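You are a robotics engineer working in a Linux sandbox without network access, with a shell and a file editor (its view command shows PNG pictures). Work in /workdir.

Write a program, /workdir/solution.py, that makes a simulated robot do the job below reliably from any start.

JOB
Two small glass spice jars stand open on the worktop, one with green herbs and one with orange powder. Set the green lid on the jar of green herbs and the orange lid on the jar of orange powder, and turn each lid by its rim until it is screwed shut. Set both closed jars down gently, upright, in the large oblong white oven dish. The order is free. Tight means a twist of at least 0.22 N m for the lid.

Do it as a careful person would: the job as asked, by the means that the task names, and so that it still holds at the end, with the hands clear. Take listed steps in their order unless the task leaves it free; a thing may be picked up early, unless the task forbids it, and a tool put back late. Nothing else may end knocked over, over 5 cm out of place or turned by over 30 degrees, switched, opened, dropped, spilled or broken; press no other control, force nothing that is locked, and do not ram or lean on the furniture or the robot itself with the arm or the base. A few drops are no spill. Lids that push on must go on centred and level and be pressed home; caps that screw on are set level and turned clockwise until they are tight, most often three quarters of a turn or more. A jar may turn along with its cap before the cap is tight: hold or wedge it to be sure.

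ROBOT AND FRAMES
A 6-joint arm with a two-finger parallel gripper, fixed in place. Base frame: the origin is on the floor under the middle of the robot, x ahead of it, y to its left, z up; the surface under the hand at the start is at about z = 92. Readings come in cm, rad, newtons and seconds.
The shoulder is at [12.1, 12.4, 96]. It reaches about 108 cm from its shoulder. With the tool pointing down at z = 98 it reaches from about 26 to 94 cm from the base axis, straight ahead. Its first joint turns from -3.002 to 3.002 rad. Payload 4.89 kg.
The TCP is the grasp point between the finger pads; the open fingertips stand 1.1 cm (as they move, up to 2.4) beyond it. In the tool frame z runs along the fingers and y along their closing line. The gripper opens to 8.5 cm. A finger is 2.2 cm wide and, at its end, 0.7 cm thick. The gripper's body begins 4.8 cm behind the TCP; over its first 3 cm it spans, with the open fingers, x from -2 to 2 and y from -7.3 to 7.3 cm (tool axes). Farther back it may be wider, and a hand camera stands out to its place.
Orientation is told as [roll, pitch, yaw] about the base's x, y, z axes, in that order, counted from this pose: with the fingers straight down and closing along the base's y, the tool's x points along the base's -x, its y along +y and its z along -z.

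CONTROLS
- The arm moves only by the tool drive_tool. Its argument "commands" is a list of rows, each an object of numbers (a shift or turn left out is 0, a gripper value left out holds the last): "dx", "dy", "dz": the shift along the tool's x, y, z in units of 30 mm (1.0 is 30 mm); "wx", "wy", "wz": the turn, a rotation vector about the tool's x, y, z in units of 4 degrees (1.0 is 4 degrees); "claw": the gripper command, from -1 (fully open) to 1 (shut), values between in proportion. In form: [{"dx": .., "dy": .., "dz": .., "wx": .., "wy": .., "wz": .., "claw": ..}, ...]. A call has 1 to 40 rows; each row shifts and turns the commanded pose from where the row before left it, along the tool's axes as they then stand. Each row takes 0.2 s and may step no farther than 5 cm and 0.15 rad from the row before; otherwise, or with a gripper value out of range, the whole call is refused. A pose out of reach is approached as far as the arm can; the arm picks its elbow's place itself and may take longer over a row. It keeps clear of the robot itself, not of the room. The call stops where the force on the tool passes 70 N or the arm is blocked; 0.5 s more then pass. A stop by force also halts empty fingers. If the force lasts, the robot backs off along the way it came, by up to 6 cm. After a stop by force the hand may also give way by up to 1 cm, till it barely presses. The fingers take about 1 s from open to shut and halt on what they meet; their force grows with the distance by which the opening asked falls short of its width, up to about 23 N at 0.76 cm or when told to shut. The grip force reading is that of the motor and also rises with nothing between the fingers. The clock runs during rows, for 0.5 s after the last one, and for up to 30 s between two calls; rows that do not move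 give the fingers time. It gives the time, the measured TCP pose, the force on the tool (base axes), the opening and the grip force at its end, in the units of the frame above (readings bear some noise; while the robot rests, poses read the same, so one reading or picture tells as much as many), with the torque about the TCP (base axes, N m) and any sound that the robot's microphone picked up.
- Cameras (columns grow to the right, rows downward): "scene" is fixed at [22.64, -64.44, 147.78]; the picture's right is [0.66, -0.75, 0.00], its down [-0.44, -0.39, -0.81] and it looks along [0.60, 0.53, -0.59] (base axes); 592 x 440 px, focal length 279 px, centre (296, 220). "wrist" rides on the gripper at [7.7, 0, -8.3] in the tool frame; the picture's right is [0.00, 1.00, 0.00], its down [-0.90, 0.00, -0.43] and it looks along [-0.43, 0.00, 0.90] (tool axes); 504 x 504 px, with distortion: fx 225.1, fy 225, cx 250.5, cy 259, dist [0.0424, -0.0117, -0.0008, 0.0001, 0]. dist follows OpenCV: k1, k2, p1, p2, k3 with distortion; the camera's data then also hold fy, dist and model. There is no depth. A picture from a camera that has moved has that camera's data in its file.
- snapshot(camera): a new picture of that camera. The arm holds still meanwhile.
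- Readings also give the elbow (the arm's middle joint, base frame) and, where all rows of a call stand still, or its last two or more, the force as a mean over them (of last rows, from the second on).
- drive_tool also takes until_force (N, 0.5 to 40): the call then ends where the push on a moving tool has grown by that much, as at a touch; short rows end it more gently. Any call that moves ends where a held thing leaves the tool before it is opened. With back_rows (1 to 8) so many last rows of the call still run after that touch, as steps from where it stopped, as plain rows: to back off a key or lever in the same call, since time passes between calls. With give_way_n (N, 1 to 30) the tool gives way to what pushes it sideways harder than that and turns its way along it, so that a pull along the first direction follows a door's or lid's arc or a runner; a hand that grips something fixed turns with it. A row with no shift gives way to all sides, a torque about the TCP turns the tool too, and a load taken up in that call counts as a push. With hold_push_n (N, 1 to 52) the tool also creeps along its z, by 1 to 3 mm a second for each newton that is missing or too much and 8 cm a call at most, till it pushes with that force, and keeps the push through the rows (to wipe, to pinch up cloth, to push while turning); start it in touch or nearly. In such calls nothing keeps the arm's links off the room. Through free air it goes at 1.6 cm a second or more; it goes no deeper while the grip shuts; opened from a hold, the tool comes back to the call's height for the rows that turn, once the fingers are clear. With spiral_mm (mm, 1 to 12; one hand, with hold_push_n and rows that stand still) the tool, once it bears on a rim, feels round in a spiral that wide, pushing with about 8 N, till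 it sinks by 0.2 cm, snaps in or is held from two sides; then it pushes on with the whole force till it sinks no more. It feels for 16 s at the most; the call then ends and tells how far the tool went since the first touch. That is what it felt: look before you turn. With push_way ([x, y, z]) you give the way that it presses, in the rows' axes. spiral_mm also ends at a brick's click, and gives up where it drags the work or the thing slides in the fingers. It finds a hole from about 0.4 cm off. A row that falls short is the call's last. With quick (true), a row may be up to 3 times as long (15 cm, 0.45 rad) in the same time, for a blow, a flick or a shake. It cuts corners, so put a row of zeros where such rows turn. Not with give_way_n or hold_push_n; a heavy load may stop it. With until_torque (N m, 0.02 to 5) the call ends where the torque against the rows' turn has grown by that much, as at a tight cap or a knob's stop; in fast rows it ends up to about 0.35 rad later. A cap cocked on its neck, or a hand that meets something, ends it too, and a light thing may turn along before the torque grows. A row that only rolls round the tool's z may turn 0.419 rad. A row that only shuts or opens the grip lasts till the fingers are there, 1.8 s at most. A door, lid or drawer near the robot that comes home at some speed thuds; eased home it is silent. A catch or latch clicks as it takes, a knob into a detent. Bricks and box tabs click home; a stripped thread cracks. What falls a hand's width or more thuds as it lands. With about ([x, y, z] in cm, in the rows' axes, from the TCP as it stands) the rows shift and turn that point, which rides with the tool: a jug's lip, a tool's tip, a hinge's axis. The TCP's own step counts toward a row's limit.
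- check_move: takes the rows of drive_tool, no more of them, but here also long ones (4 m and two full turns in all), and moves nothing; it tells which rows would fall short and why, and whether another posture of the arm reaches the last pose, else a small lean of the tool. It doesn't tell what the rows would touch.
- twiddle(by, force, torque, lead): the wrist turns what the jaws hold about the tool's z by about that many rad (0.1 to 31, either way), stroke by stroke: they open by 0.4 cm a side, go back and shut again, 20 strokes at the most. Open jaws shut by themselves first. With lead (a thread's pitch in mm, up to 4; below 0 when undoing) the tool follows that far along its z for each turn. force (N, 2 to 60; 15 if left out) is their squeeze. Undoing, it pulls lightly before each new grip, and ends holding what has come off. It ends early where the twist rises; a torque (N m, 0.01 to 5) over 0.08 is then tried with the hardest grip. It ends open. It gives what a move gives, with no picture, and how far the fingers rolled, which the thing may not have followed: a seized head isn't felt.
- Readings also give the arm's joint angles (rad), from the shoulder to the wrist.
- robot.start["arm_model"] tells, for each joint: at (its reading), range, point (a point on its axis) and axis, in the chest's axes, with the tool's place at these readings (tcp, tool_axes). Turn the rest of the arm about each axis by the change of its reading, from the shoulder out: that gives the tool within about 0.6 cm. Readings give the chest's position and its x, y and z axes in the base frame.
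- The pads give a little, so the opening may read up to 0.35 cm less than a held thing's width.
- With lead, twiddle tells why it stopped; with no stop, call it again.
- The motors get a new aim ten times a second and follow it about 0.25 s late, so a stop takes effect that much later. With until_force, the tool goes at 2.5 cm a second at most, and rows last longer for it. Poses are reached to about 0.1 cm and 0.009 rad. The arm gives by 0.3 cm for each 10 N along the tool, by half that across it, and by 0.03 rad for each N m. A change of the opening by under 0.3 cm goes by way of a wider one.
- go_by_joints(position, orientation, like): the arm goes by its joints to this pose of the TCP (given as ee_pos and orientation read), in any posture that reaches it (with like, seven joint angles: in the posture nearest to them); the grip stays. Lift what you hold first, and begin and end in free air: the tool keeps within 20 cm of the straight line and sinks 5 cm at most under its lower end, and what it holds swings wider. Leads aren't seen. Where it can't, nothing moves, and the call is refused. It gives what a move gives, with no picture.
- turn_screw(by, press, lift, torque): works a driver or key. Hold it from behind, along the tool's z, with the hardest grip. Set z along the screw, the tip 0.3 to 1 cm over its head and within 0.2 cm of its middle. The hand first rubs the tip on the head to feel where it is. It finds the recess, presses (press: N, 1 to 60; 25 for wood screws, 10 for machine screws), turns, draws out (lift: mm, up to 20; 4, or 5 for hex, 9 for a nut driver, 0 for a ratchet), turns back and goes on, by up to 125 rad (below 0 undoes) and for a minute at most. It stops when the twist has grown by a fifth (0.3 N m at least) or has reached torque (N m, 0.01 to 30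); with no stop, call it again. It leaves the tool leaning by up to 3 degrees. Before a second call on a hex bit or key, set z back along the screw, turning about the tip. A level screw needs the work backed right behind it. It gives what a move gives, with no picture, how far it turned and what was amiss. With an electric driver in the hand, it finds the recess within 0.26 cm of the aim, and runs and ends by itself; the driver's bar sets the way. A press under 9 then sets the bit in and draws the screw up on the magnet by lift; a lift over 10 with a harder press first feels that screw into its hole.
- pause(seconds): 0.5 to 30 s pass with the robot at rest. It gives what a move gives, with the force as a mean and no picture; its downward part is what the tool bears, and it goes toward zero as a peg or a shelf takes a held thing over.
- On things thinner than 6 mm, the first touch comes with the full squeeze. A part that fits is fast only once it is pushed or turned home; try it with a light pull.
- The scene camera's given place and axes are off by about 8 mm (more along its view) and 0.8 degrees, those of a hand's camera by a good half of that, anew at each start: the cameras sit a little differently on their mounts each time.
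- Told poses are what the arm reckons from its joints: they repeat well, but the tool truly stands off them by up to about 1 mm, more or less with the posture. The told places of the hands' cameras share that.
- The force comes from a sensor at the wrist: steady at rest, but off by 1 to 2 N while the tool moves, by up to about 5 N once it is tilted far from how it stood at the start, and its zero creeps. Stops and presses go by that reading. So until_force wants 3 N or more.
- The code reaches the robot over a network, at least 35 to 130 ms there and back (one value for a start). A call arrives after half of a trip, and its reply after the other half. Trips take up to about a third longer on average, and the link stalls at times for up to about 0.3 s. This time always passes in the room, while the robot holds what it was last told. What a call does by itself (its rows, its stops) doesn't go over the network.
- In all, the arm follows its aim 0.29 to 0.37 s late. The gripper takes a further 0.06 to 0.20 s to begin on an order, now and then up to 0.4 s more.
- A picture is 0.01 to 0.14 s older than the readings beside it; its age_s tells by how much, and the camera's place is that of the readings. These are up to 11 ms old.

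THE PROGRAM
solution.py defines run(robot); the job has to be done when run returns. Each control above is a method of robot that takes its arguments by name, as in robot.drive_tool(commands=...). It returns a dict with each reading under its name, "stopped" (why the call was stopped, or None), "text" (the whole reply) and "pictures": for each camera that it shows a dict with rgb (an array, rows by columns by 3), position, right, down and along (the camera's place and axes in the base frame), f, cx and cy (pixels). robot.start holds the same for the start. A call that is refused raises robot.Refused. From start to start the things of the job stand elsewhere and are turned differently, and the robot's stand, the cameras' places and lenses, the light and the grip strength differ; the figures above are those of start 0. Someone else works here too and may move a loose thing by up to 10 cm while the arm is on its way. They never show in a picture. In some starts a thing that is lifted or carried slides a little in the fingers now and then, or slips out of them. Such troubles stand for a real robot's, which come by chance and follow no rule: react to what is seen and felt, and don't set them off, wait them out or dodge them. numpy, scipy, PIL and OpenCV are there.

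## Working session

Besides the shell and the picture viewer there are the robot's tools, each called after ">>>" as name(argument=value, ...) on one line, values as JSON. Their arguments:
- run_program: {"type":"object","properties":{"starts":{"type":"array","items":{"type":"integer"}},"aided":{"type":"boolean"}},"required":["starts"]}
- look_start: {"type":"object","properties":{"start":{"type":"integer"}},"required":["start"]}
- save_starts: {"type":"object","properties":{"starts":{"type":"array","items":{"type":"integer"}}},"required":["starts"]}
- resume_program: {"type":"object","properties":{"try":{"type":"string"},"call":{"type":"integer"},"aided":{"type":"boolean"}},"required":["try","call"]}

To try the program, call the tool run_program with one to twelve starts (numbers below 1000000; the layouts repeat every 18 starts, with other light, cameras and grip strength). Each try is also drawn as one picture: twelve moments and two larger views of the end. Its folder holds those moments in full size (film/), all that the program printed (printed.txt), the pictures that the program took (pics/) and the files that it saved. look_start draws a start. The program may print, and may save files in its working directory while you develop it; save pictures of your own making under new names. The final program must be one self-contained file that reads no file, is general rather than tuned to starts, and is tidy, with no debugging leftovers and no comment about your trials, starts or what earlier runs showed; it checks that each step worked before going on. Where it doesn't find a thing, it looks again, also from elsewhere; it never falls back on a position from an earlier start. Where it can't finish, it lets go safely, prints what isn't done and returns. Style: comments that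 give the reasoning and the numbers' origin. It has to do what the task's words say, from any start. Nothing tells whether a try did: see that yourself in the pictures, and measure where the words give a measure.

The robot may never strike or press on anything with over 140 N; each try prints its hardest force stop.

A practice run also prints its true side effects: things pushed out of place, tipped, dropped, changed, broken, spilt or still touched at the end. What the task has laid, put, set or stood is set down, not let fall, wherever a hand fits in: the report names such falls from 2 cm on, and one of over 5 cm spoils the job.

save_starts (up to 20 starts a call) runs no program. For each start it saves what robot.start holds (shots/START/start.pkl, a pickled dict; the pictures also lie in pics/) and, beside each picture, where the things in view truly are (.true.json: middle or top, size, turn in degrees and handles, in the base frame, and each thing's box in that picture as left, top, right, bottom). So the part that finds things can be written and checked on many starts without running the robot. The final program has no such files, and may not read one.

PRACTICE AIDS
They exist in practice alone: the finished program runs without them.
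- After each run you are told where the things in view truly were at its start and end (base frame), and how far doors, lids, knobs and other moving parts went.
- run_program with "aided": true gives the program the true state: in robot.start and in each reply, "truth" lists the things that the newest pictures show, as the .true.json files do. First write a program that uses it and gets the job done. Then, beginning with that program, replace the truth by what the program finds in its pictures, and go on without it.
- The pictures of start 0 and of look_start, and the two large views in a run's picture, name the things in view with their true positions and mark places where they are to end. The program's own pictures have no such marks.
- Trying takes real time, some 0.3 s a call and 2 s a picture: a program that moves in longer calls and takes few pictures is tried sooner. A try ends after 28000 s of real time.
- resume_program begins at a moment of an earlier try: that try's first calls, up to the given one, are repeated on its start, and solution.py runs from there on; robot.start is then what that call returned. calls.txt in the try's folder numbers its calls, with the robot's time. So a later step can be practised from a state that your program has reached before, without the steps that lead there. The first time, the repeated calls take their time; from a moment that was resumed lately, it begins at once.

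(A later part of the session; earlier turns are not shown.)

```bash
cd /workdir && wc -l src.py && sed -n 1,430p src.py
```

```text
1307 src.py
"""Screw the lids on two spice jars and stand both jars in the oven dish.

The hand camera surveys the worktop, and the wood grain in its pictures corrects its mount.
Each thing is looked at again from close by before it is touched. A lid is seated by touch, run
down and tightened while the hand presses the jar on the worktop; where that holds too little,
the jar is braced on the dish as well. What slips from the fingers is found and set upright.

Units are cm, rad, N and N m, in the base frame unless a comment says otherwise.
"""
import itertools
from dataclasses import dataclass, field, replace

import cv2
import numpy as np
from scipy import ndimage
from scipy.optimize import least_squares, minimize
from scipy.spatial import cKDTree
from scipy.spatial.transform import Rotation

UP = np.array([0.0, 0.0, 1.0])
ANY_WAY, LEVEL_WAYS = np.eye(3), np.eye(3)[:2]

# ---- The things, as measured ---------------------------------------------------------------
TABLE = 92.0
LID_RADIUS, LID_HEIGHT = 1.95, 1.8
JAR_RADIUS, JAR_HEIGHT = 2.15, 10.0
FILL_LEVEL = 6.5        # above the foot: here the contents show all round, over the label
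BORE_RADIUS = 1.4       # the disc of contents that is seen through the neck
SEATED = 9.8            # above the foot: the middle of a lid that rests on the thread's start
CLOSED = 9.5            # the same after three quarters of a turn
PITCH = 0.4
DISH_HALF = np.array([15.25, 11.0])     # outside of the rim, without the handles
DISH_HANDLE = 17.5
DISH_RIM, DISH_FLOOR = TABLE + 6.0, TABLE + 0.6
CLUTTER_TOP = TABLE + 13.0              # what isn't recognised is taken to be as tall as a jug
CLUTTER_OVERHANG = 5.0                  # and to have a handle that stands out over its foot

# Colours as directions in the plane of log(R/G) and log(G/B), counted from the worktop's own
# colour so that the light's cast drops out: from and to in degrees, and the least strength.
TINTS = {'orange lid': (25, 60, 0.33), 'orange powder': (60, 92, 0.35),
         'green herbs': (95, 132, 0.2), 'green lid': (132, 185, 0.26)}

# ---- The robot, from its description and arm_model -----------------------------------------
SHOULDER = np.array([6.0, 0.0, 96.0])   # on the first joint's axis
SIDE_OFFSET, WRIST_LINK, TOOL_LENGTH = 13.3, 10.0, 24.2
SPAN = 81.0             # upper arm and forearm make 81.7; the elbow is to stay a little bent
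WORK_SPAN = 79.5        # more bend where the hand has to press and turn
ROLL_LIMIT = 2.95       # the last joint ends at 3.05
WOUND_BACK = -2.6       # from here one clockwise stroke gives over three quarters of a turn
CAMERA_ARM = 7.7        # the hand camera stands this far out along the tool's x
FULL_OPENING = 8.5
TIP, PAD_HALF = 2.26, 1.1   # fingertips beyond the TCP at a jar's width; half a pad's width
PINCH = 1.3             # things are held this far beyond the TCP, near the pads' ends
TOUCH = 4.0             # twice what the force reading is off by while the tool moves

TIGHT = 0.22
TIGHT_AIM = 0.26        # the torque reading's noise, about 0.015, on top with room to spare


class Setback(Exception):
    """A step didn't work; the scene is looked at anew and the step is tried again."""


class Stuck(Exception):
    """There is no point in trying this jar again."""


# ============================================================================================
# Geometry
# ============================================================================================

def unit(vector):
    return vector / np.linalg.norm(vector)


def heading(angle):
    """Level unit vectors at these angles about the vertical."""
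    return np.stack([np.cos(angle), np.sin(angle), np.zeros_like(angle)], -1)


def at_height(point, z):
    return np.array([point[0], point[1], z])


def level_distance(a, b):
    return np.linalg.norm((a - b)[..., :2], axis=-1)


def bearing(point):
    return np.arctan2(point[1] - SHOULDER[1], point[0] - SHOULDER[0])


def wrap(angle):
    return (angle + np.pi) % (2 * np.pi) - np.pi


def grid(middle, reach, cell):
    """A level square of points round middle, indexed by x and y."""
    steps = np.arange(-reach, reach + cell / 2, cell)
    x, y = np.meshgrid(steps, steps, indexing='ij')
    return middle + np.stack([x, y, np.zeros_like(x)], -1)


def cylinder(centre, axis, radius, height, rings=2, count=48):
    """Points on rings of a cylinder, from end to end."""
    across = unit(np.cross(axis, np.eye(3)[np.argmin(np.abs(axis))]))
    turn = np.linspace(0, 2 * np.pi, count, endpoint=False)[:, None]
    ring = radius * (np.cos(turn) * across + np.sin(turn) * np.cross(axis, across))
    return np.concatenate([centre + ring + s * axis
                           for s in np.linspace(-height / 2, height / 2, rings)])


@dataclass(frozen=True, eq=False)
class Pose:
    """A pose of the TCP with a level closing line. The yaw isn't wrapped, so that it also tells
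    how far the wrist is wound. A lean below 0 points the fingers along the yaw's heading."""
    position: np.ndarray
    yaw: float
    lean: float = 0.0

    @property
    def axes(self):
        return tool_axes([0.0, self.lean, self.yaw])

    def at(self, z):
        return replace(self, position=at_height(self.position, z))

    def shifted(self, shift):
        return replace(self, position=self.position + shift)

    def line_to(self, goal, step, turn):
        """Poses up to goal, at most step and turn apart."""
        shift, spin, tip = goal.position - self.position, goal.yaw - self.yaw, goal.lean - self.lean
        count = int(np.ceil(max(np.linalg.norm(shift) / step, np.hypot(spin, tip) / turn, 1)))
        return [Pose(self.position + s * shift, self.yaw + s * spin, self.lean + s * tip)
                for s in np.arange(1, count + 1) / count]

    def posture(self):
        """The span from shoulder to wrist, the last joint's angle and the two wrist housings."""
        axes = self.axes
        wrist = self.position - TOOL_LENGTH * axes[:, 2]
        radius = max(level_distance(wrist, SHOULDER), SIDE_OFFSET)
        swing = bearing(wrist) - np.arcsin(SIDE_OFFSET / radius)
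        side = heading(swing + np.pi / 2)
        link = unit(np.cross(axes[:, 2], side))
        knuckle = wrist - WRIST_LINK * link
        forearm_end = knuckle - SIDE_OFFSET * side
        roll = np.arctan2(link @ axes[:, 1], -link @ axes[:, 0])
        roll += 2 * np.pi * round((swing - self.yaw - roll) / (2 * np.pi))
        return np.linalg.norm(forearm_end - SHOULDER), roll, [knuckle, forearm_end]

    def reachable(self, span=SPAN):
        needed, roll, _ = self.posture()
        return needed <= span and abs(roll) <= ROLL_LIMIT

    def pulled_in(self):
        """This pose, drawn toward the robot as far as the arm's length asks."""
        pose = self
        while pose.posture()[0] > SPAN and level_distance(pose.position, SHOULDER) > 30:
            pose = pose.shifted(-0.25 * heading(bearing(pose.position)))
        return pose


def tool_axes(orientation):
    return Rotation.from_euler('xyz', orientation).as_matrix() * [-1, 1, -1]


def yaw_for_roll(point, roll):
    """The yaw at which an upright tool over point has its last joint at roll."""
    return bearing(point) - np.arcsin(SIDE_OFFSET / level_distance(point, SHOULDER)) - roll


def all_yaws(point):
    return yaw_for_roll(point, np.linspace(-2.8, 2.8, 29))


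@dataclass(eq=False)
class Thing:
    """A lid or a jar. Its axis points to its top; its tint shows best at mark along that axis."""
    name: str
    tint: str
    radius: float
    height: float
    mark: float
    centre: np.ndarray = None
    axis: np.ndarray = field(default_factory=UP.copy)
    fallen: bool = False    # it has slipped, and where and how it lies is still to be seen

    @property
    def spot(self):
        return self.centre + self.mark * self.axis

    @property
    def tilt(self):
        return np.arccos(np.clip(self.axis[2], -1, 1))

    @property
    def half_extent(self):
        """How far it reaches above and below its centre."""
        return self.height / 2 * abs(self.axis[2]) + self.radius * np.sin(self.tilt)

    def settle(self):
        """At rest on a level surface its axis is either upright or level."""
        self.axis = unit(self.axis * (UP if abs(self.axis[2]) > 0.7 else 1 - UP))

    def points(self):
        return cylinder(self.centre, self.axis, self.radius, self.height,
                        int(self.height) + 2, 16)


class Lid(Thing):
    def __init__(self, colour):
        super().__init__(f'{colour} lid', f'{colour} lid', LID_RADIUS, LID_HEIGHT, 0.0)
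        self.top_known = True   # after a fall it isn't known which side is up


class Jar(Thing):
    def __init__(self, contents, lid):
        super().__init__(f'jar of {contents}', contents, JAR_RADIUS, JAR_HEIGHT,
                         FILL_LEVEL - JAR_HEIGHT / 2)
        self.contents, self.lid = contents, lid
        self.lidded = False     # its lid rests on it
        self.turned = 0.0       # how far the lid has been turned since
        self.closed = False     # the thread has bitten
        self.tightened = False  # all that can be done to tighten it has been done
        self.tight = False      # and the lid was felt to take the torque

    def add_lid(self):
        """From now on jar and lid are one thing, which is known by the lid's colour."""
        self.lidded, self.tint = True, self.lid.tint
        self.centre = self.centre + (CLOSED + LID_HEIGHT / 2 - self.height) / 2 * UP
        self.height = CLOSED + LID_HEIGHT / 2
        self.mark = CLOSED - self.height / 2


@dataclass(eq=False)
class Dish:
    """The oven dish; u runs along it and v across it."""
    centre: np.ndarray
    angle: float

    def world(self, uv, z):
        uv = np.asarray(uv, float)
        return (at_height(self.centre, z) + uv[..., :1] * heading(self.angle)
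                + uv[..., 1:] * heading(self.angle + np.pi / 2))

    def local(self, points):
        return (points - self.centre) @ heading(self.angle + np.array([0, np.pi / 2])).T

    def covers(self, points, margin=0.0):
        return np.all(np.abs(self.local(points)) < DISH_HALF + margin, -1)

    def points(self):
        """Its walls, which flare by 1.5 cm from the floor to the rim, and its handles."""
        uv = grid(np.zeros(3), DISH_HANDLE, 0.5)[..., :2].reshape(-1, 2)
        inside = np.min(DISH_HALF - np.abs(uv), 1)
        wall = uv[(inside >= -0.25) & (inside < 1.1)]
        handles = uv[(np.abs(uv[:, 0]) > DISH_HALF[0]) & (np.abs(uv[:, 1]) < 7)]
        return np.concatenate([self.world(wall, z) for z in np.arange(DISH_RIM, TABLE, -1.5)]
                              + [self.world(handles, DISH_RIM)])


# ============================================================================================
# Seeing
# ============================================================================================

class View:
    """A picture of the hand camera. mount is shared by all views: the shift and the rotation
    vector, in the camera's axes, by which the camera truly stands off its told place."""

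    def __init__(self, picture, mount):
        self.mount = mount
        self.told_place = np.array(picture['position'], float)
        self.told_axes = np.array([picture[key] for key in ('right', 'down', 'along')], float).T
        self.focal = np.array([picture['f'], picture['fy']])
        self.middle = np.array([picture['cx'], picture['cy']]) - 0.5    # to pixel centres
        self.distortion = picture['dist']
        # Logarithms make shade and exposure an offset; the 10 tames the grain of dark pixels.
        rgb = cv2.GaussianBlur(np.asarray(picture['rgb'], np.float32), (0, 0), 0.7)
        self.log = np.log(rgb + 10)
        self.bright = self.log.mean(2)
        self.chroma = -np.diff(self.log, axis=2)
        self.clear = np.ones_like(self.bright)
        self.balance(grid(at_height(self.told_place, TABLE), 20, 1))

    def balance(self, table_points):
        """Count brightness and colour from the worktop's, and mask the hand, which is black."""
        seen = table_points[self.sample(self.clear, table_points) > 0.99]
        if len(seen) > 50:
            self.bright -= np.median(self.sample(self.bright, seen))
            self.chroma -= np.median(self.sample(self.chroma, seen), 0)
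        black = (self.bright < -0.75) & (np.linalg.norm(self.chroma, axis=2) < 0.33)
        labels, _ = ndimage.label(ndimage.binary_opening(black, np.ones((3, 3))))
        hand = black & np.isin(labels, labels[-2][labels[-2] > 0])     # it enters from below
        self.clear = 1 - cv2.dilate(np.float32(hand), np.ones((7, 7)))

    def hide(self, points):
        cv2.fillConvexPoly(self.clear, cv2.convexHull(np.int32(self.project(points))), 0)

    def camera(self, mount=None):
        mount = self.mount if mount is None else mount
        return (self.told_place + self.told_axes @ mount[:3],
                self.told_axes @ Rotation.from_rotvec(mount[3:]).as_matrix())

    def project(self, points):
        place, axes = self.camera()
        local = (points - place) @ axes
        x, y = (local[..., i] / np.maximum(local[..., 2], 0.01) for i in (0, 1))
        k1, k2, p1, p2, _ = self.distortion
        r2 = np.minimum(x * x + y * y, 3.0)     # the polynomial holds within the picture only
        scale = 1 + k1 * r2 + k2 * r2 * r2
        bent = np.stack([x * scale + 2 * p1 * x * y + p2 * (r2 + 2 * x * x),
                         y * scale + 2 * p2 * x * y + p1 * (r2 + 2 * y * y)], -1)
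        return np.clip(bent * self.focal + self.middle, -2000, 2000)

    def sample(self, image, points):
        """The image's values where these points appear, 0 outside of it."""
        pixels = np.float32(self.project(points))
        if pixels.ndim == 2:
            return self.sample(image, points[None])[0]
        return cv2.remap(image, pixels, None, cv2.INTER_LINEAR)

    def mask(self, tint):
        low, high, strength = TINTS[tint]
        angle = np.degrees(np.arctan2(self.chroma[..., 1], self.chroma[..., 0])) % 360
        mask = ((angle >= low) & (angle < high) & (self.bright > -1.3)
                & (np.linalg.norm(self.chroma, axis=2) > strength))
        return np.float32(ndimage.binary_fill_holes(mask))     # glare may bleach a lid's top

    def grain(self, plane):
        """The fine texture on a grid of the worktop, 0 where the hand is in the way."""
        flat = self.sample(self.bright, plane)
        seen = cv2.erode(self.sample(self.clear, plane), np.ones((11, 11))) > 0.99
        return seen * (cv2.GaussianBlur(flat, (0, 0), 0.7) - cv2.GaussianBlur(flat, (0, 0), 3))


# All that the hand can look at, in cells of about one pixel's size from survey height.
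MAP_MIDDLE, MAP_REACH, MAP_CELL = np.array([50.0, -15.0, TABLE]), 75, 0.25
MAP = grid(MAP_MIDDLE, MAP_REACH, MAP_CELL)
CELLS = MAP[::4, ::4]


def calibrate(views, mount):
    """Correct mount in place, till the worktop's grain falls on the same spots in all views."""
    probes = np.float32(np.mgrid[10:len(MAP) - 10:10, 10:len(MAP) - 10:10].reshape(2, -1).T)

    def rays(view, cells):
        place, axes = view.camera()
        return view, (MAP[0, 0] + MAP_CELL * np.c_[cells[:, ::-1], np.zeros(len(cells))]
                      - place) @ axes

    def landing(view, directions, guess):
        place, axes = view.camera(guess)
        directions = directions @ axes.T
        return place[:2] + directions[:, :2] * (TABLE - place[2]) / directions[:, 2:]

    # The told mount may be off by 2 cm between two views; a second round works within 0.5 cm.
    for levels, slack in ((1, 8), (0, 2)):
        grains = [np.uint8(np.clip(128 + 800 * view.grain(MAP), 0, 255)) for view in views]
        matches = []
        for i, j in itertools.combinations(range(len(views)), 2):
            flow = dict(winSize=(19, 19), maxLevel=levels, minEigThreshold=1e-3)
            there, found, _ = cv2.calcOpticalFlowPyrLK(grains[i], grains[j], probes, None, **flow)
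            back, returned, _ = cv2.calcOpticalFlowPyrLK(grains[j], grains[i], there, None, **flow)
            good = ((found & returned)[:, 0] > 0) & (np.linalg.norm(back - probes, axis=1) < 0.3)
            good &= np.linalg.norm(there - probes, axis=1) < slack
            matches.append((rays(views[i], probes[good]), rays(views[j], there[good])))
        mount[:] = least_squares(
            lambda guess: np.concatenate([(landing(*a, guess) - landing(*b, guess)).ravel()
                                          for a, b in matches] + [0.1 * guess]),
            mount, loss='cauchy', f_scale=0.06, x_scale=[1, 1, 1, 0.02, 0.02, 0.02]).x


def bare_worktop(views):
    """Two masks on MAP, in 1 cm cells: where the views agree on a grain of the colour of wood,
    and where at least two of them have a free sight."""
    grains = [np.clip(view.grain(MAP), -0.04, 0.04) for view in views]
    power = [cv2.blur(grain * grain, (11, 11)) for grain in grains]
    agreement, pairs = np.zeros((2, *MAP.shape[:2]))
    for i, j in itertools.combinations(range(len(views)), 2):
        both = (grains[i] != 0) & (grains[j] != 0)
        agreement += both * (cv2.blur(grains[i] * grains[j], (11, 11))
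                             / np.sqrt(np.abs(power[i] * power[j]) + 1e-12))
        pairs += both
    matched = cv2.blur(agreement, (7, 7)) > 0.3 * cv2.blur(pairs, (7, 7)) + 1e-6
    # White and grey things have a fifth less red to their blue than the wood has.
    warmth = sum(view.sample(view.chroma.sum(2) * view.clear, MAP) for view in views)
    seen = sum(view.sample(view.clear, MAP) for view in views)
    wooden = cv2.blur(warmth / np.maximum(seen, 1), (9, 9)) > -0.14
    bare = ndimage.binary_opening(matched & wooden, np.ones((7, 7)))
    return bare[::4, ::4], pairs[::4, ::4] > 0


def vote(views, tint, around, reach, levels):
    """Where a patch of this tint and of a lid's size lies within reach of around, at one of the
    levels, by the agreement of the views; None if there is none."""
    masks = [view.mask(tint) * view.clear for view in views]
    planes = np.array([grid(at_height(around, z), reach, 0.4) for z in levels])
    scores = []
    for plane in planes:
        hits = sum(view.sample(mask, plane) for view, mask in zip(views, masks))
        seen = sum(view.sample(view.clear, plane) for view in views)
        share = hits / np.maximum(seen, (len(views) + 1) // 2)
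        # A 2.8 cm square less a 9 cm one: a bowl of the same colour scores nothing.
        scores.append(cv2.blur(share, (7, 7)) - cv2.blur(share, (23, 23)))
    scores = np.array(scores) * (level_distance(planes, SHOULDER) < 102)    # the arm's reach
    if scores.max() < 0.25:
        return None
    labels, _ = ndimage.label(scores > 0.8 * scores.max())
    return planes[labels == labels.flat[scores.argmax()]].mean(0)


def fit_lid(views, tint, centre, axis, leeway, tilt_leeway=0.0):
    """Fit a lid's outline to the patch of its tint in each view. The rows of leeway are the shifts
    by which the centre may stray. Gives the centre, the axis and the misfit in pixels."""
    directions = heading(np.linspace(0, 2 * np.pi, 24, endpoint=False))[:, :2].T

    def rims(middle, top):      # it is a little tapered, and its top edge is rounded
        return np.concatenate([cylinder(middle + end * LID_HEIGHT / 2 * top, top, radius, 0, 1)
                               for end, radius in ((-1, 1.92), (1, 1.85))])

    outlines = []
    for view in views:
        labels, _ = ndimage.label(ndimage.binary_opening(view.mask(tint), np.ones((2, 2))))
        expected = np.zeros(labels.shape, np.uint8)
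        cv2.fillConvexPoly(expected, cv2.convexHull(np.int32(view.project(rims(centre, axis)))), 1)
        overlap = np.bincount(labels[expected > 0], minlength=2)[1:]
        if overlap.max() > 0.1 * expected.sum():
            pixels = np.argwhere(labels == overlap.argmax() + 1)[:, ::-1]
            outlines.append((view, (pixels @ directions).max(0) + 0.3))
```

```bash
cd /workdir && sed -n 430,860p src.py
```

```text
            outlines.append((view, (pixels @ directions).max(0) + 0.3))
    if not outlines:
        return centre, axis, np.inf

    def placed(change):
        return centre + change[3:] @ leeway, unit(axis + change[:3] * tilt_leeway)

    def misses(change):
        points = rims(*placed(change))
        return np.concatenate([(view.project(points) @ directions).max(0) - extent
                               for view, extent in outlines])

    change = np.zeros(3 + len(leeway))
    for tolerance in (4.0, 1.0):    # the second round disregards what is hidden or merged
        change = least_squares(lambda c: np.r_[tolerance * np.arctan(misses(c) / tolerance), c],
                               change).x
    return *placed(change), np.median(np.abs(misses(change)))


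def fit_bore(view, tint, spot):
    """The middle of the contents' disc, seen from above through the neck; None if not round."""
    low, high, _ = TINTS[tint]
    strength = view.chroma @ np.float32(heading(np.radians(low + high) / 2)[:2])
    spokes = heading(np.linspace(0, 2 * np.pi, 48, endpoint=False))
    radii = np.arange(0.4, 2.2, 0.02)
    for _ in range(4):
        profiles = view.sample(strength, spot + spokes[:, None] * radii[:, None])
        halfway = (np.median(profiles[:, :10]) + np.median(profiles.min(1))) / 2
        edges = radii[np.argmax(profiles < halfway, 1)]
        fit = least_squares(lambda c: spokes[:, :2] @ c[:2] + c[2] - edges, [0, 0, BORE_RADIUS],
                            loss='cauchy', f_scale=0.05)
        spot = spot + at_height(fit.x, 0)
    return spot if abs(fit.x[2] - BORE_RADIUS) < 0.2 and np.median(np.abs(fit.fun)) < 0.06 else None


def rim_contrast(views, dish):
    """How much brighter the views are just inside the dish's outline than just outside it, from
    -1 to 1, and how many points of the outline they show."""
    sides = ([((u, s * DISH_HALF[1]), (0, s)) for u in np.arange(-12, 13) for s in (-1, 1)]
             + [((s * DISH_HANDLE, v), (s, 0)) for v in np.arange(-4, 4.1, 0.5) for s in (-1, 1)])
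    edge, outward = np.array(sides, float).transpose(1, 0, 2)
    pairs = dish.world([edge - 0.3 * outward, edge + 0.3 * outward], DISH_RIM - 0.1)
    total = count = 0.0
    for view in views:
        inner, outer = view.sample(view.bright, pairs)
        seen = view.sample(view.clear, pairs).min(0)
        total += seen @ np.tanh((inner - outer) / 0.25)
        count += seen.sum()
    return total / max(count, 1), count


def find_dish(views):
    """The dish, by a white oblong of its size with a sharp rim; None if there is none."""
    plane = CELLS + (DISH_RIM - 1 - TABLE) * UP
    white = seen = 0
    for view in views:
        # Porcelain is brighter than wood and, even in the shade, less red.
        whiteness = np.clip((view.bright - 3 * view.chroma[..., 0] - 0.25) / 0.15, -1, 1)
        white = white + view.sample(whiteness * view.clear, plane)
        seen = seen + view.sample(view.clear, plane)
    white = np.float32(white / np.maximum(seen, 1))
    patch, guesses = grid(np.zeros(3), 22, 1), []
    for angle in np.radians(np.arange(0, 180, 6)):
        shape = Dish(np.zeros(3), angle)
        template = np.float32(2 * shape.covers(patch) - 1) * shape.covers(patch, 5)
        score = cv2.filter2D(white, -1, template, borderType=cv2.BORDER_CONSTANT)
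        guesses.append((score.max(), angle, plane.reshape(-1, 3)[score.argmax()]))
    _, angle, centre = max(guesses, key=lambda guess: guess[0])

    def placed(change):     # the turn is counted in cm at the handles
        return Dish(Dish(centre, angle).world(change[:2], 0), angle + change[2] / DISH_HANDLE)

    def cost(change):
        return -rim_contrast(views, placed(change))[0]

    # The white patch is vaguest along the dish, where the handles blur its ends.
    along, across = np.arange(-4.8, 4.9, 0.6), np.arange(-1.8, 1.9, 0.6)
    start = np.array(min(itertools.product(along, across, across), key=cost))
    simplex = start + np.r_[np.zeros((1, 3)), 0.4 * np.eye(3)]
    best = minimize(cost, start, method='Nelder-Mead',
                    options=dict(initial_simplex=simplex, xatol=0.02))
    return placed(best.x) if -best.fun > 0.55 else None


def clutter_and_room(bare, seen):
    """Points that fill whatever else stands on the worktop, and the points of the worktop that
    lie 6 cm or more within its edges."""
    # A round part of the map is used, lest its border be taken for an edge of the worktop.
    labels, _ = ndimage.label(bare & (level_distance(CELLS, MAP_MIDDLE) < MAP_REACH))
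    wood = CELLS[labels == np.bincount(labels[labels > 0]).argmax()]

    def depth(points, angle):
        """How far points lie within the rectangle at this angle that just holds the wood."""
        axes = heading(angle + np.array([0, np.pi / 2])).T
        low, high = np.percentile(wood @ axes, [0.2, 99.8], 0)
        return np.minimum(points @ axes - low, high - points @ axes).min(-1)

    # The worktop's edges are the sides that run along the most wood; beyond them is the floor.
    angle = max(np.radians(np.arange(90)), key=lambda a: np.sum(depth(wood, a) < 2.5))
    inside = depth(CELLS, angle)
    foreign = ndimage.binary_opening((inside > 1) & seen & ~bare, np.ones((4, 4)))
    foreign = CELLS[ndimage.distance_transform_edt(~foreign) <= CLUTTER_OVERHANG]
    columns = [foreign + (z - TABLE) * UP for z in np.arange(CLUTTER_TOP, TABLE, -2.0)]
    return np.concatenate(columns), CELLS[(inside > 6) & ndimage.binary_dilation(bare, None, 4)]


# ============================================================================================
# Moving
# ============================================================================================

@dataclass(eq=False)
class Grasp:
    """How a thing sits in the fingers: its centre in the tool's axes, and its pitch about the
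    closing line less the tool's lean."""
    thing: Thing
    offset: np.ndarray
    tilt: float

    def centre(self, pose):
        return pose.position + pose.axes @ self.offset

    def axis(self, pose):
        pitch = pose.lean + self.tilt
        return np.sin(pitch) * heading(pose.yaw) + np.cos(pitch) * UP

    def pose(self, centre, yaw, pitch=0.0):
        """The tool's pose that brings the thing to this centre and pitch."""
        pose = Pose(centre, yaw, wrap(pitch - self.tilt))
        return pose.shifted(-pose.axes @ self.offset)


class Arm:
    def __init__(self, robot):
        self.robot, self.reading, self.grasp = robot, robot.start, None

    @property
    def pose(self):
        _, lean, yaw = self.reading['orientation']
        yaw += 2 * np.pi * round((self.reading['joint angles'][0] - self.roll - yaw) / (2 * np.pi))
        return Pose(np.array(self.reading['ee_pos'], float), yaw, lean)

    @property
    def roll(self):
        return self.reading['joint angles'][-1]

    @property
    def opening(self):
        return self.reading['opening']

    def drive(self, rows, **options):
        """Run rows; True if the force or torque that was asked for ended them."""
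        try:
            self.reading = self.robot.drive_tool(commands=rows, **options)
        except self.robot.Refused as refusal:
            raise Setback(f'a move was refused: {refusal}') from refusal
        if self.grasp:
            thing = self.grasp.thing
            thing.centre, thing.axis = self.grasp.centre(self.pose), self.grasp.axis(self.pose)
            if self.opening < thing.radius or 'left the tool' in (self.reading['stopped'] or ''):
                self.grasp, thing.fallen = None, True
                raise Setback(f'the {thing.name} slipped out of the fingers')
        if self.reading['stopped'] and not {'until_force', 'until_torque'} & set(options):
            raise Setback(f"the arm was stopped: {self.reading['stopped']}")
        return bool(self.reading['stopped'])

    def move(self, goal, step=None, **options):
        """Go straight to goal, by step a row: 20 cm/s with empty fingers, else 12."""
        while True:
            path = self.pose.line_to(goal, step or (2.5 if self.grasp else 4.0), 0.12)
            position, axes = self.pose.position, tool_axes(self.reading['orientation'])
            rows = []
            for pose in path[:40]:
                shift = axes.T @ (pose.position - position) / 3
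                turn = np.degrees(Rotation.from_matrix(axes.T @ pose.axes).as_rotvec()) / 4
                rows.append(dict(zip(('dx', 'dy', 'dz', 'wx', 'wy', 'wz'),
                                     np.r_[shift, turn].tolist())))
                position, axes = pose.position, pose.axes
            stopped = self.drive(rows, **options)
            if stopped or len(path) <= 40:
                return stopped

    def feel(self, goal):
        """Creep toward goal; True on a touch. At 0.75 cm/s the arm's lag adds some 7 N."""
        return self.move(goal, 0.15, until_force=TOUCH)

    def approach(self, goal):
        """Go to goal through what should be free air, and back off if it isn't."""
        start = self.pose
        if self.move(goal, 0.5, until_force=1.5 * TOUCH):
            self.move(start)
            raise Setback('something was in the way')

    def open(self, width):
        self.grasp = None
        if abs(self.opening - width) > 0.2:
            self.drive([{'claw': 1 - 2 * width / FULL_OPENING}])

    def grip(self, radius):
        """Shut the fingers on something round. The pads give by up to 0.35 cm."""
        self.drive([{'claw': 1.0}])
        if not -0.45 < self.opening - 2 * radius < 0.3:
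            raise Setback(f'the fingers closed to {self.opening:.1f} cm, not {2 * radius:.1f}')

    def balls(self, pose, opening):
        """Centres and radii of balls round the wrist, the hand, its camera and what it holds.
        The first two are the pads' ends."""
        half = opening / 2
        local = [(0, side * y, z, r) for y, z, r in (
            (half + 0.3, PINCH, 1.1), (half + 0.7, -0.8, 1.4), (half + 1.7, -3.2, 1.7),
            (5.4, -6.3, 2.0)) for side in (-1, 1)]
        local += [(0, 0, -8, 3.8), (0, 0, -13, 4), (0, 0, -19, 4.5), (0, 0, -TOOL_LENGTH, 6),
                  (-4.8, 0, -11, 2.3)] + [(CAMERA_ARM, y, -9, 2) for y in (-2, 2)]
        local = np.array(local)
        centres = [pose.position + local[:, :3] @ pose.axes.T, pose.posture()[2]]
        radii = [local[:, 3], [6.5, 6.5]]
        if self.grasp:
            thing = self.grasp.thing
            centres.append(cylinder(self.grasp.centre(pose), self.grasp.axis(pose),
                                    thing.radius, thing.height, 4, 8))
            radii.append(np.zeros(32))
        return np.concatenate(centres), np.concatenate(radii)


# ============================================================================================
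# The job
# ============================================================================================

# Survey stations as distance and bearing from the shoulder, and yaw less bearing. The camera's
# wide side lies along the arm; looking both ways across it shows the mount's error twice over.
SURVEY = [(64, 0.15, -1.4), (68, -0.2, -1.4), (64, -0.6, -1.4), (66, -0.45, 0.0),
          (64, -0.95, 1.4), (68, -0.6, 1.4), (64, -0.25, 1.4)]
WIDER_SURVEY = [(62, 0.3, 1.4), (55, 0.7, 0.7), (42, 0.0, 0.0), (42, -0.8, 0.0),
                (58, -1.4, -0.7), (62, -1.0, -1.4)]
SURVEY_HEIGHT = TABLE + 32
SEARCH_HEIGHT = TABLE + 26
CLOSE_HEIGHT = TABLE + 15.2     # the fingertips, or a held lid, just clear all that stands about
MARGIN = 2.0                    # round the moving hand; it also covers a slide in the fingers
SPARE = 2.4                     # the fingers open by this much more than a thing is wide
REGRIP_OPENING = 2 * LID_RADIUS + 1.6
MAX_LEAN = np.radians(50)       # beyond this the hand's camera or its body meets the worktop

# A lid drops over the neck within about 0.1 cm; these shifts cover 0.4 cm round the first try.
HOPS = [np.zeros(3)] + [radius * heading(angle) for radius, count in ((0.15, 6), (0.3, 10))
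                        for angle in np.linspace(0, 2 * np.pi, count, endpoint=False)]


class Job:
    def __init__(self, robot):
        self.robot, self.arm = robot, Arm(robot)
        self.mount = np.zeros(6)
        self.camera_offset = np.array([CAMERA_ARM, 0.0, 0.0])
        self.jars = [Jar('orange powder', Lid('orange')), Jar('green herbs', Lid('green'))]
        self.dish = None
        self.clutter = self.room = np.empty((0, 3))

    @property
    def loose(self):
        """The things that have been found and stand or lie about."""
        things = self.jars + [jar.lid for jar in self.jars if not jar.lidded]
        held = self.arm.grasp and self.arm.grasp.thing
        return [thing for thing in things if thing.centre is not None and thing is not held]

    def ground(self, point):
        return DISH_FLOOR if self.dish and self.dish.covers(point) else TABLE

    # ---- Finding the way -------------------------------------------------------------------

    def obstacles(self, without=()):
        parts = [thing for thing in self.loose + [self.dish] if thing and thing not in without]
        return cKDTree(np.concatenate([self.clutter] + [part.points() for part in parts]))

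    def gap(self, pose, obstacles, opening=None):
        """The least distance between the hand at pose and anything else. The pads and what they
        hold are meant to go down to the worktop, so their distance from that doesn't count."""
        centres, radii = self.arm.balls(pose, opening or self.arm.opening)
        over_table = (centres[:, 2] - radii - TABLE)[2:][radii[2:] > 0]
        return min(np.min(obstacles.query(centres)[0] - radii), over_table.min() + 1)

    def travel(self, goal):
        """Up, across and down to goal, no higher than needed: what slips then falls least."""
        start, obstacles = self.arm.pose, self.obstacles()
        lowest = max(start.position[2], goal.position[2])
        for z in lowest + np.arange(25):
            first, last = start.at(z).pulled_in(), goal.at(z).pulled_in()
            gaps = np.array([self.gap(pose, obstacles)
                             for pose in [first] + first.line_to(last, 1.0, 0.15)])
            # Out of a tight place, and into one, it is enough that the gap widens steadily.
            ramp = 0.1 * np.arange(len(gaps))
            if np.all(gaps >= np.minimum(np.minimum(gaps[0] + ramp, gaps[-1] + ramp[::-1]), MARGIN)):
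                break
        if z > start.position[2] + 0.3:
            self.arm.move(first)
        self.arm.move(last)
        if goal.position[2] >= CLOSE_HEIGHT - 0.1 and z > goal.position[2] + 0.3:
            self.arm.move(goal)
        elif np.linalg.norm(goal.position - last.position) > 0.3:
            self.arm.approach(goal)

    def rise(self, z):
        pose = self.arm.pose
        if pose.position[2] < z:
            self.arm.move(pose.at(z).pulled_in())

    def free_spots(self, near, farthest=72):
        """Places with room for the open hand all round, the nearest first. They lie where the
        arm reaches with ease and off the line on which the dish would be loaded."""
        spots = self.room[::3]
        away = level_distance(spots, SHOULDER)
        spots = spots[(away > 45) & (away < farthest) & ~self.dish.covers(spots)]
        room = cKDTree(self.obstacles().data[:, :2]).query(spots[:, :2])[0]
        # Each cm that is missing from 9 cm of room counts like 10 cm more of the way.
        return spots[np.argsort(level_distance(spots, near) + 10 * np.maximum(9 - room, 0))[:12]]

    # ---- Looking ---------------------------------------------------------------------------

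    def snapshot(self):
        view = View(self.robot.snapshot(camera='wrist')['pictures']['wrist'], self.mount)
        if len(self.room):
            view.balance(self.room[~self.dish.covers(self.room, 4)])
        pose = self.arm.pose
        self.camera_offset = pose.axes.T @ (view.camera()[0] - pose.position)
        return view

    def look(self):
        """A new view, with all that has been moved since the last one put right."""
        view = self.snapshot()
        if self.arm.grasp:
            self.gauge(view)
            view.hide(self.arm.grasp.thing.points())
        for thing in self.loose:
            patch = grid(thing.spot, 1.0, 0.5)
            if (view.sample(view.clear, grid(thing.spot, 3, 1)).min() > 0.99
                    and view.sample(view.mask(thing.tint), patch).mean() < 0.1):
                spot = vote([view], thing.tint, thing.spot, 14, [thing.spot[2]])
                if spot is not None:
                    thing.centre = thing.centre + spot - thing.spot
        contrast, count = rim_contrast([view], self.dish)
        if count > 25 and contrast < 0.45:
            self.dish = find_dish([view]) or self.dish
        return view

    def gauge(self, view):
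        """Measure how a held lid, or the lid of a held jar, sits in the fingers."""
        grasp, pose = self.arm.grasp, self.arm.pose
        thing = grasp.thing
        if isinstance(thing, Jar) and not thing.lidded:
            return
        # One view tells depth poorly, so a slide straight down is tried first.
        for leeway in (np.array([UP, 0.05 * pose.axes[:, 1]]), ANY_WAY):
            spot, _, misfit = fit_lid([view], thing.tint, thing.spot, thing.axis, leeway)
            if misfit < 1.2:
                grasp.offset = grasp.offset + pose.axes.T @ (spot - thing.spot)
                thing.centre = grasp.centre(pose)
                return

    def visit(self, stations):
        """Views from these survey stations."""
        views = []
        for distance, angle, twist in stations:
            place = at_height(SHOULDER + distance * heading(angle), SURVEY_HEIGHT)
            self.travel(Pose(place, angle + twist))
            views.append(self.snapshot())
        return views

    def survey(self):
        """Correct the camera's mount, find all the things and map what else stands about."""
        self.arm.open(FULL_OPENING)
        views = self.visit(SURVEY)
        calibrate(views, self.mount)
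        things = self.jars + [jar.lid for jar in self.jars]
        for more in ([], WIDER_SURVEY):
            views += self.visit(more)
            bare, _ = bare_worktop(views)
            for view in views:
                view.balance(CELLS[bare])
            self.dish = self.dish or find_dish(views)
            for thing in things:
                level = TABLE + thing.height / 2
                spot = vote(views, thing.tint, MAP_MIDDLE, MAP_REACH, [level + thing.mark])
                if spot is not None:
                    thing.centre = at_height(spot, level)
            if self.dish and len(self.loose) == len(things):
                break
        if self.dish is None:
            raise Stuck('the oven dish was not found')
        for view, part in itertools.product(views, self.loose + [self.dish]):
            view.hide(part.points())
        self.clutter, self.room = clutter_and_room(*bare_worktop(views))
        # From one height alone a shift of the camera is hard to tell from a tilt.
        close = self.look_round(self.free_spots(self.arm.pose.position)[0], CLOSE_HEIGHT)
        calibrate(views[:len(SURVEY)] + close, self.mount)

    def look_round(self, point, z=SEARCH_HEIGHT):
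        """Three views of a place from above. Rolling the wrist alone moves the camera by 13 cm,
        enough to tell heights."""
        views, rolls = [], [-2.1, 0.0, 2.1]
        for roll in rolls if self.arm.roll < 0 else rolls[::-1]:
            self.travel(Pose(at_height(point, z), yaw_for_roll(point, roll)).pulled_in())
            views.append(self.snapshot())
            if self.arm.grasp:
                views[-1].hide(self.arm.grasp.thing.points())
        return views

    def search(self, thing):
        """Find a thing that isn't where it was, and how it stands or lies: first near its last
        place, then all over the worktop."""
        if thing.centre is not None and self.locate(self.look_round(thing.centre), thing):
            return
        views = self.visit(SURVEY + WIDER_SURVEY)
        spot = vote(views, thing.tint, MAP_MIDDLE, MAP_REACH, TABLE + np.arange(1, 11, 1.5))
        if spot is not None:
            thing.centre = spot
        if spot is None or not self.locate(self.look_round(spot), thing):
            raise Stuck(f'the {thing.name} was not found')

    def locate(self, views, thing):
        """Take a thing's place, height and axis from several views; False if they don't show it."""
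        levels = TABLE + np.arange(0.8, 12, 0.8)
        spot = vote(views, thing.tint, thing.centre, 24, levels)
        if spot is None:
            return False
        axis = UP
        if isinstance(thing, Lid):
            guesses = [UP, *heading(np.radians([0, 45, 90, 135]))]
            spot, axis, _ = min((fit_lid(views, thing.tint, spot, guess, ANY_WAY, 0.3)
                                 for guess in guesses), key=lambda fit: fit[2])
            axis = UP if abs(axis[2]) > 0.7 else unit(at_height(axis, 0))
            thing.top_known &= not thing.fallen
        elif thing.lidded:
            spot, _, _ = fit_lid(views, thing.tint, spot, UP, ANY_WAY, 0.5)
            rise = (spot[2] - self.ground(spot) - JAR_RADIUS) / (CLOSED - JAR_RADIUS)
```

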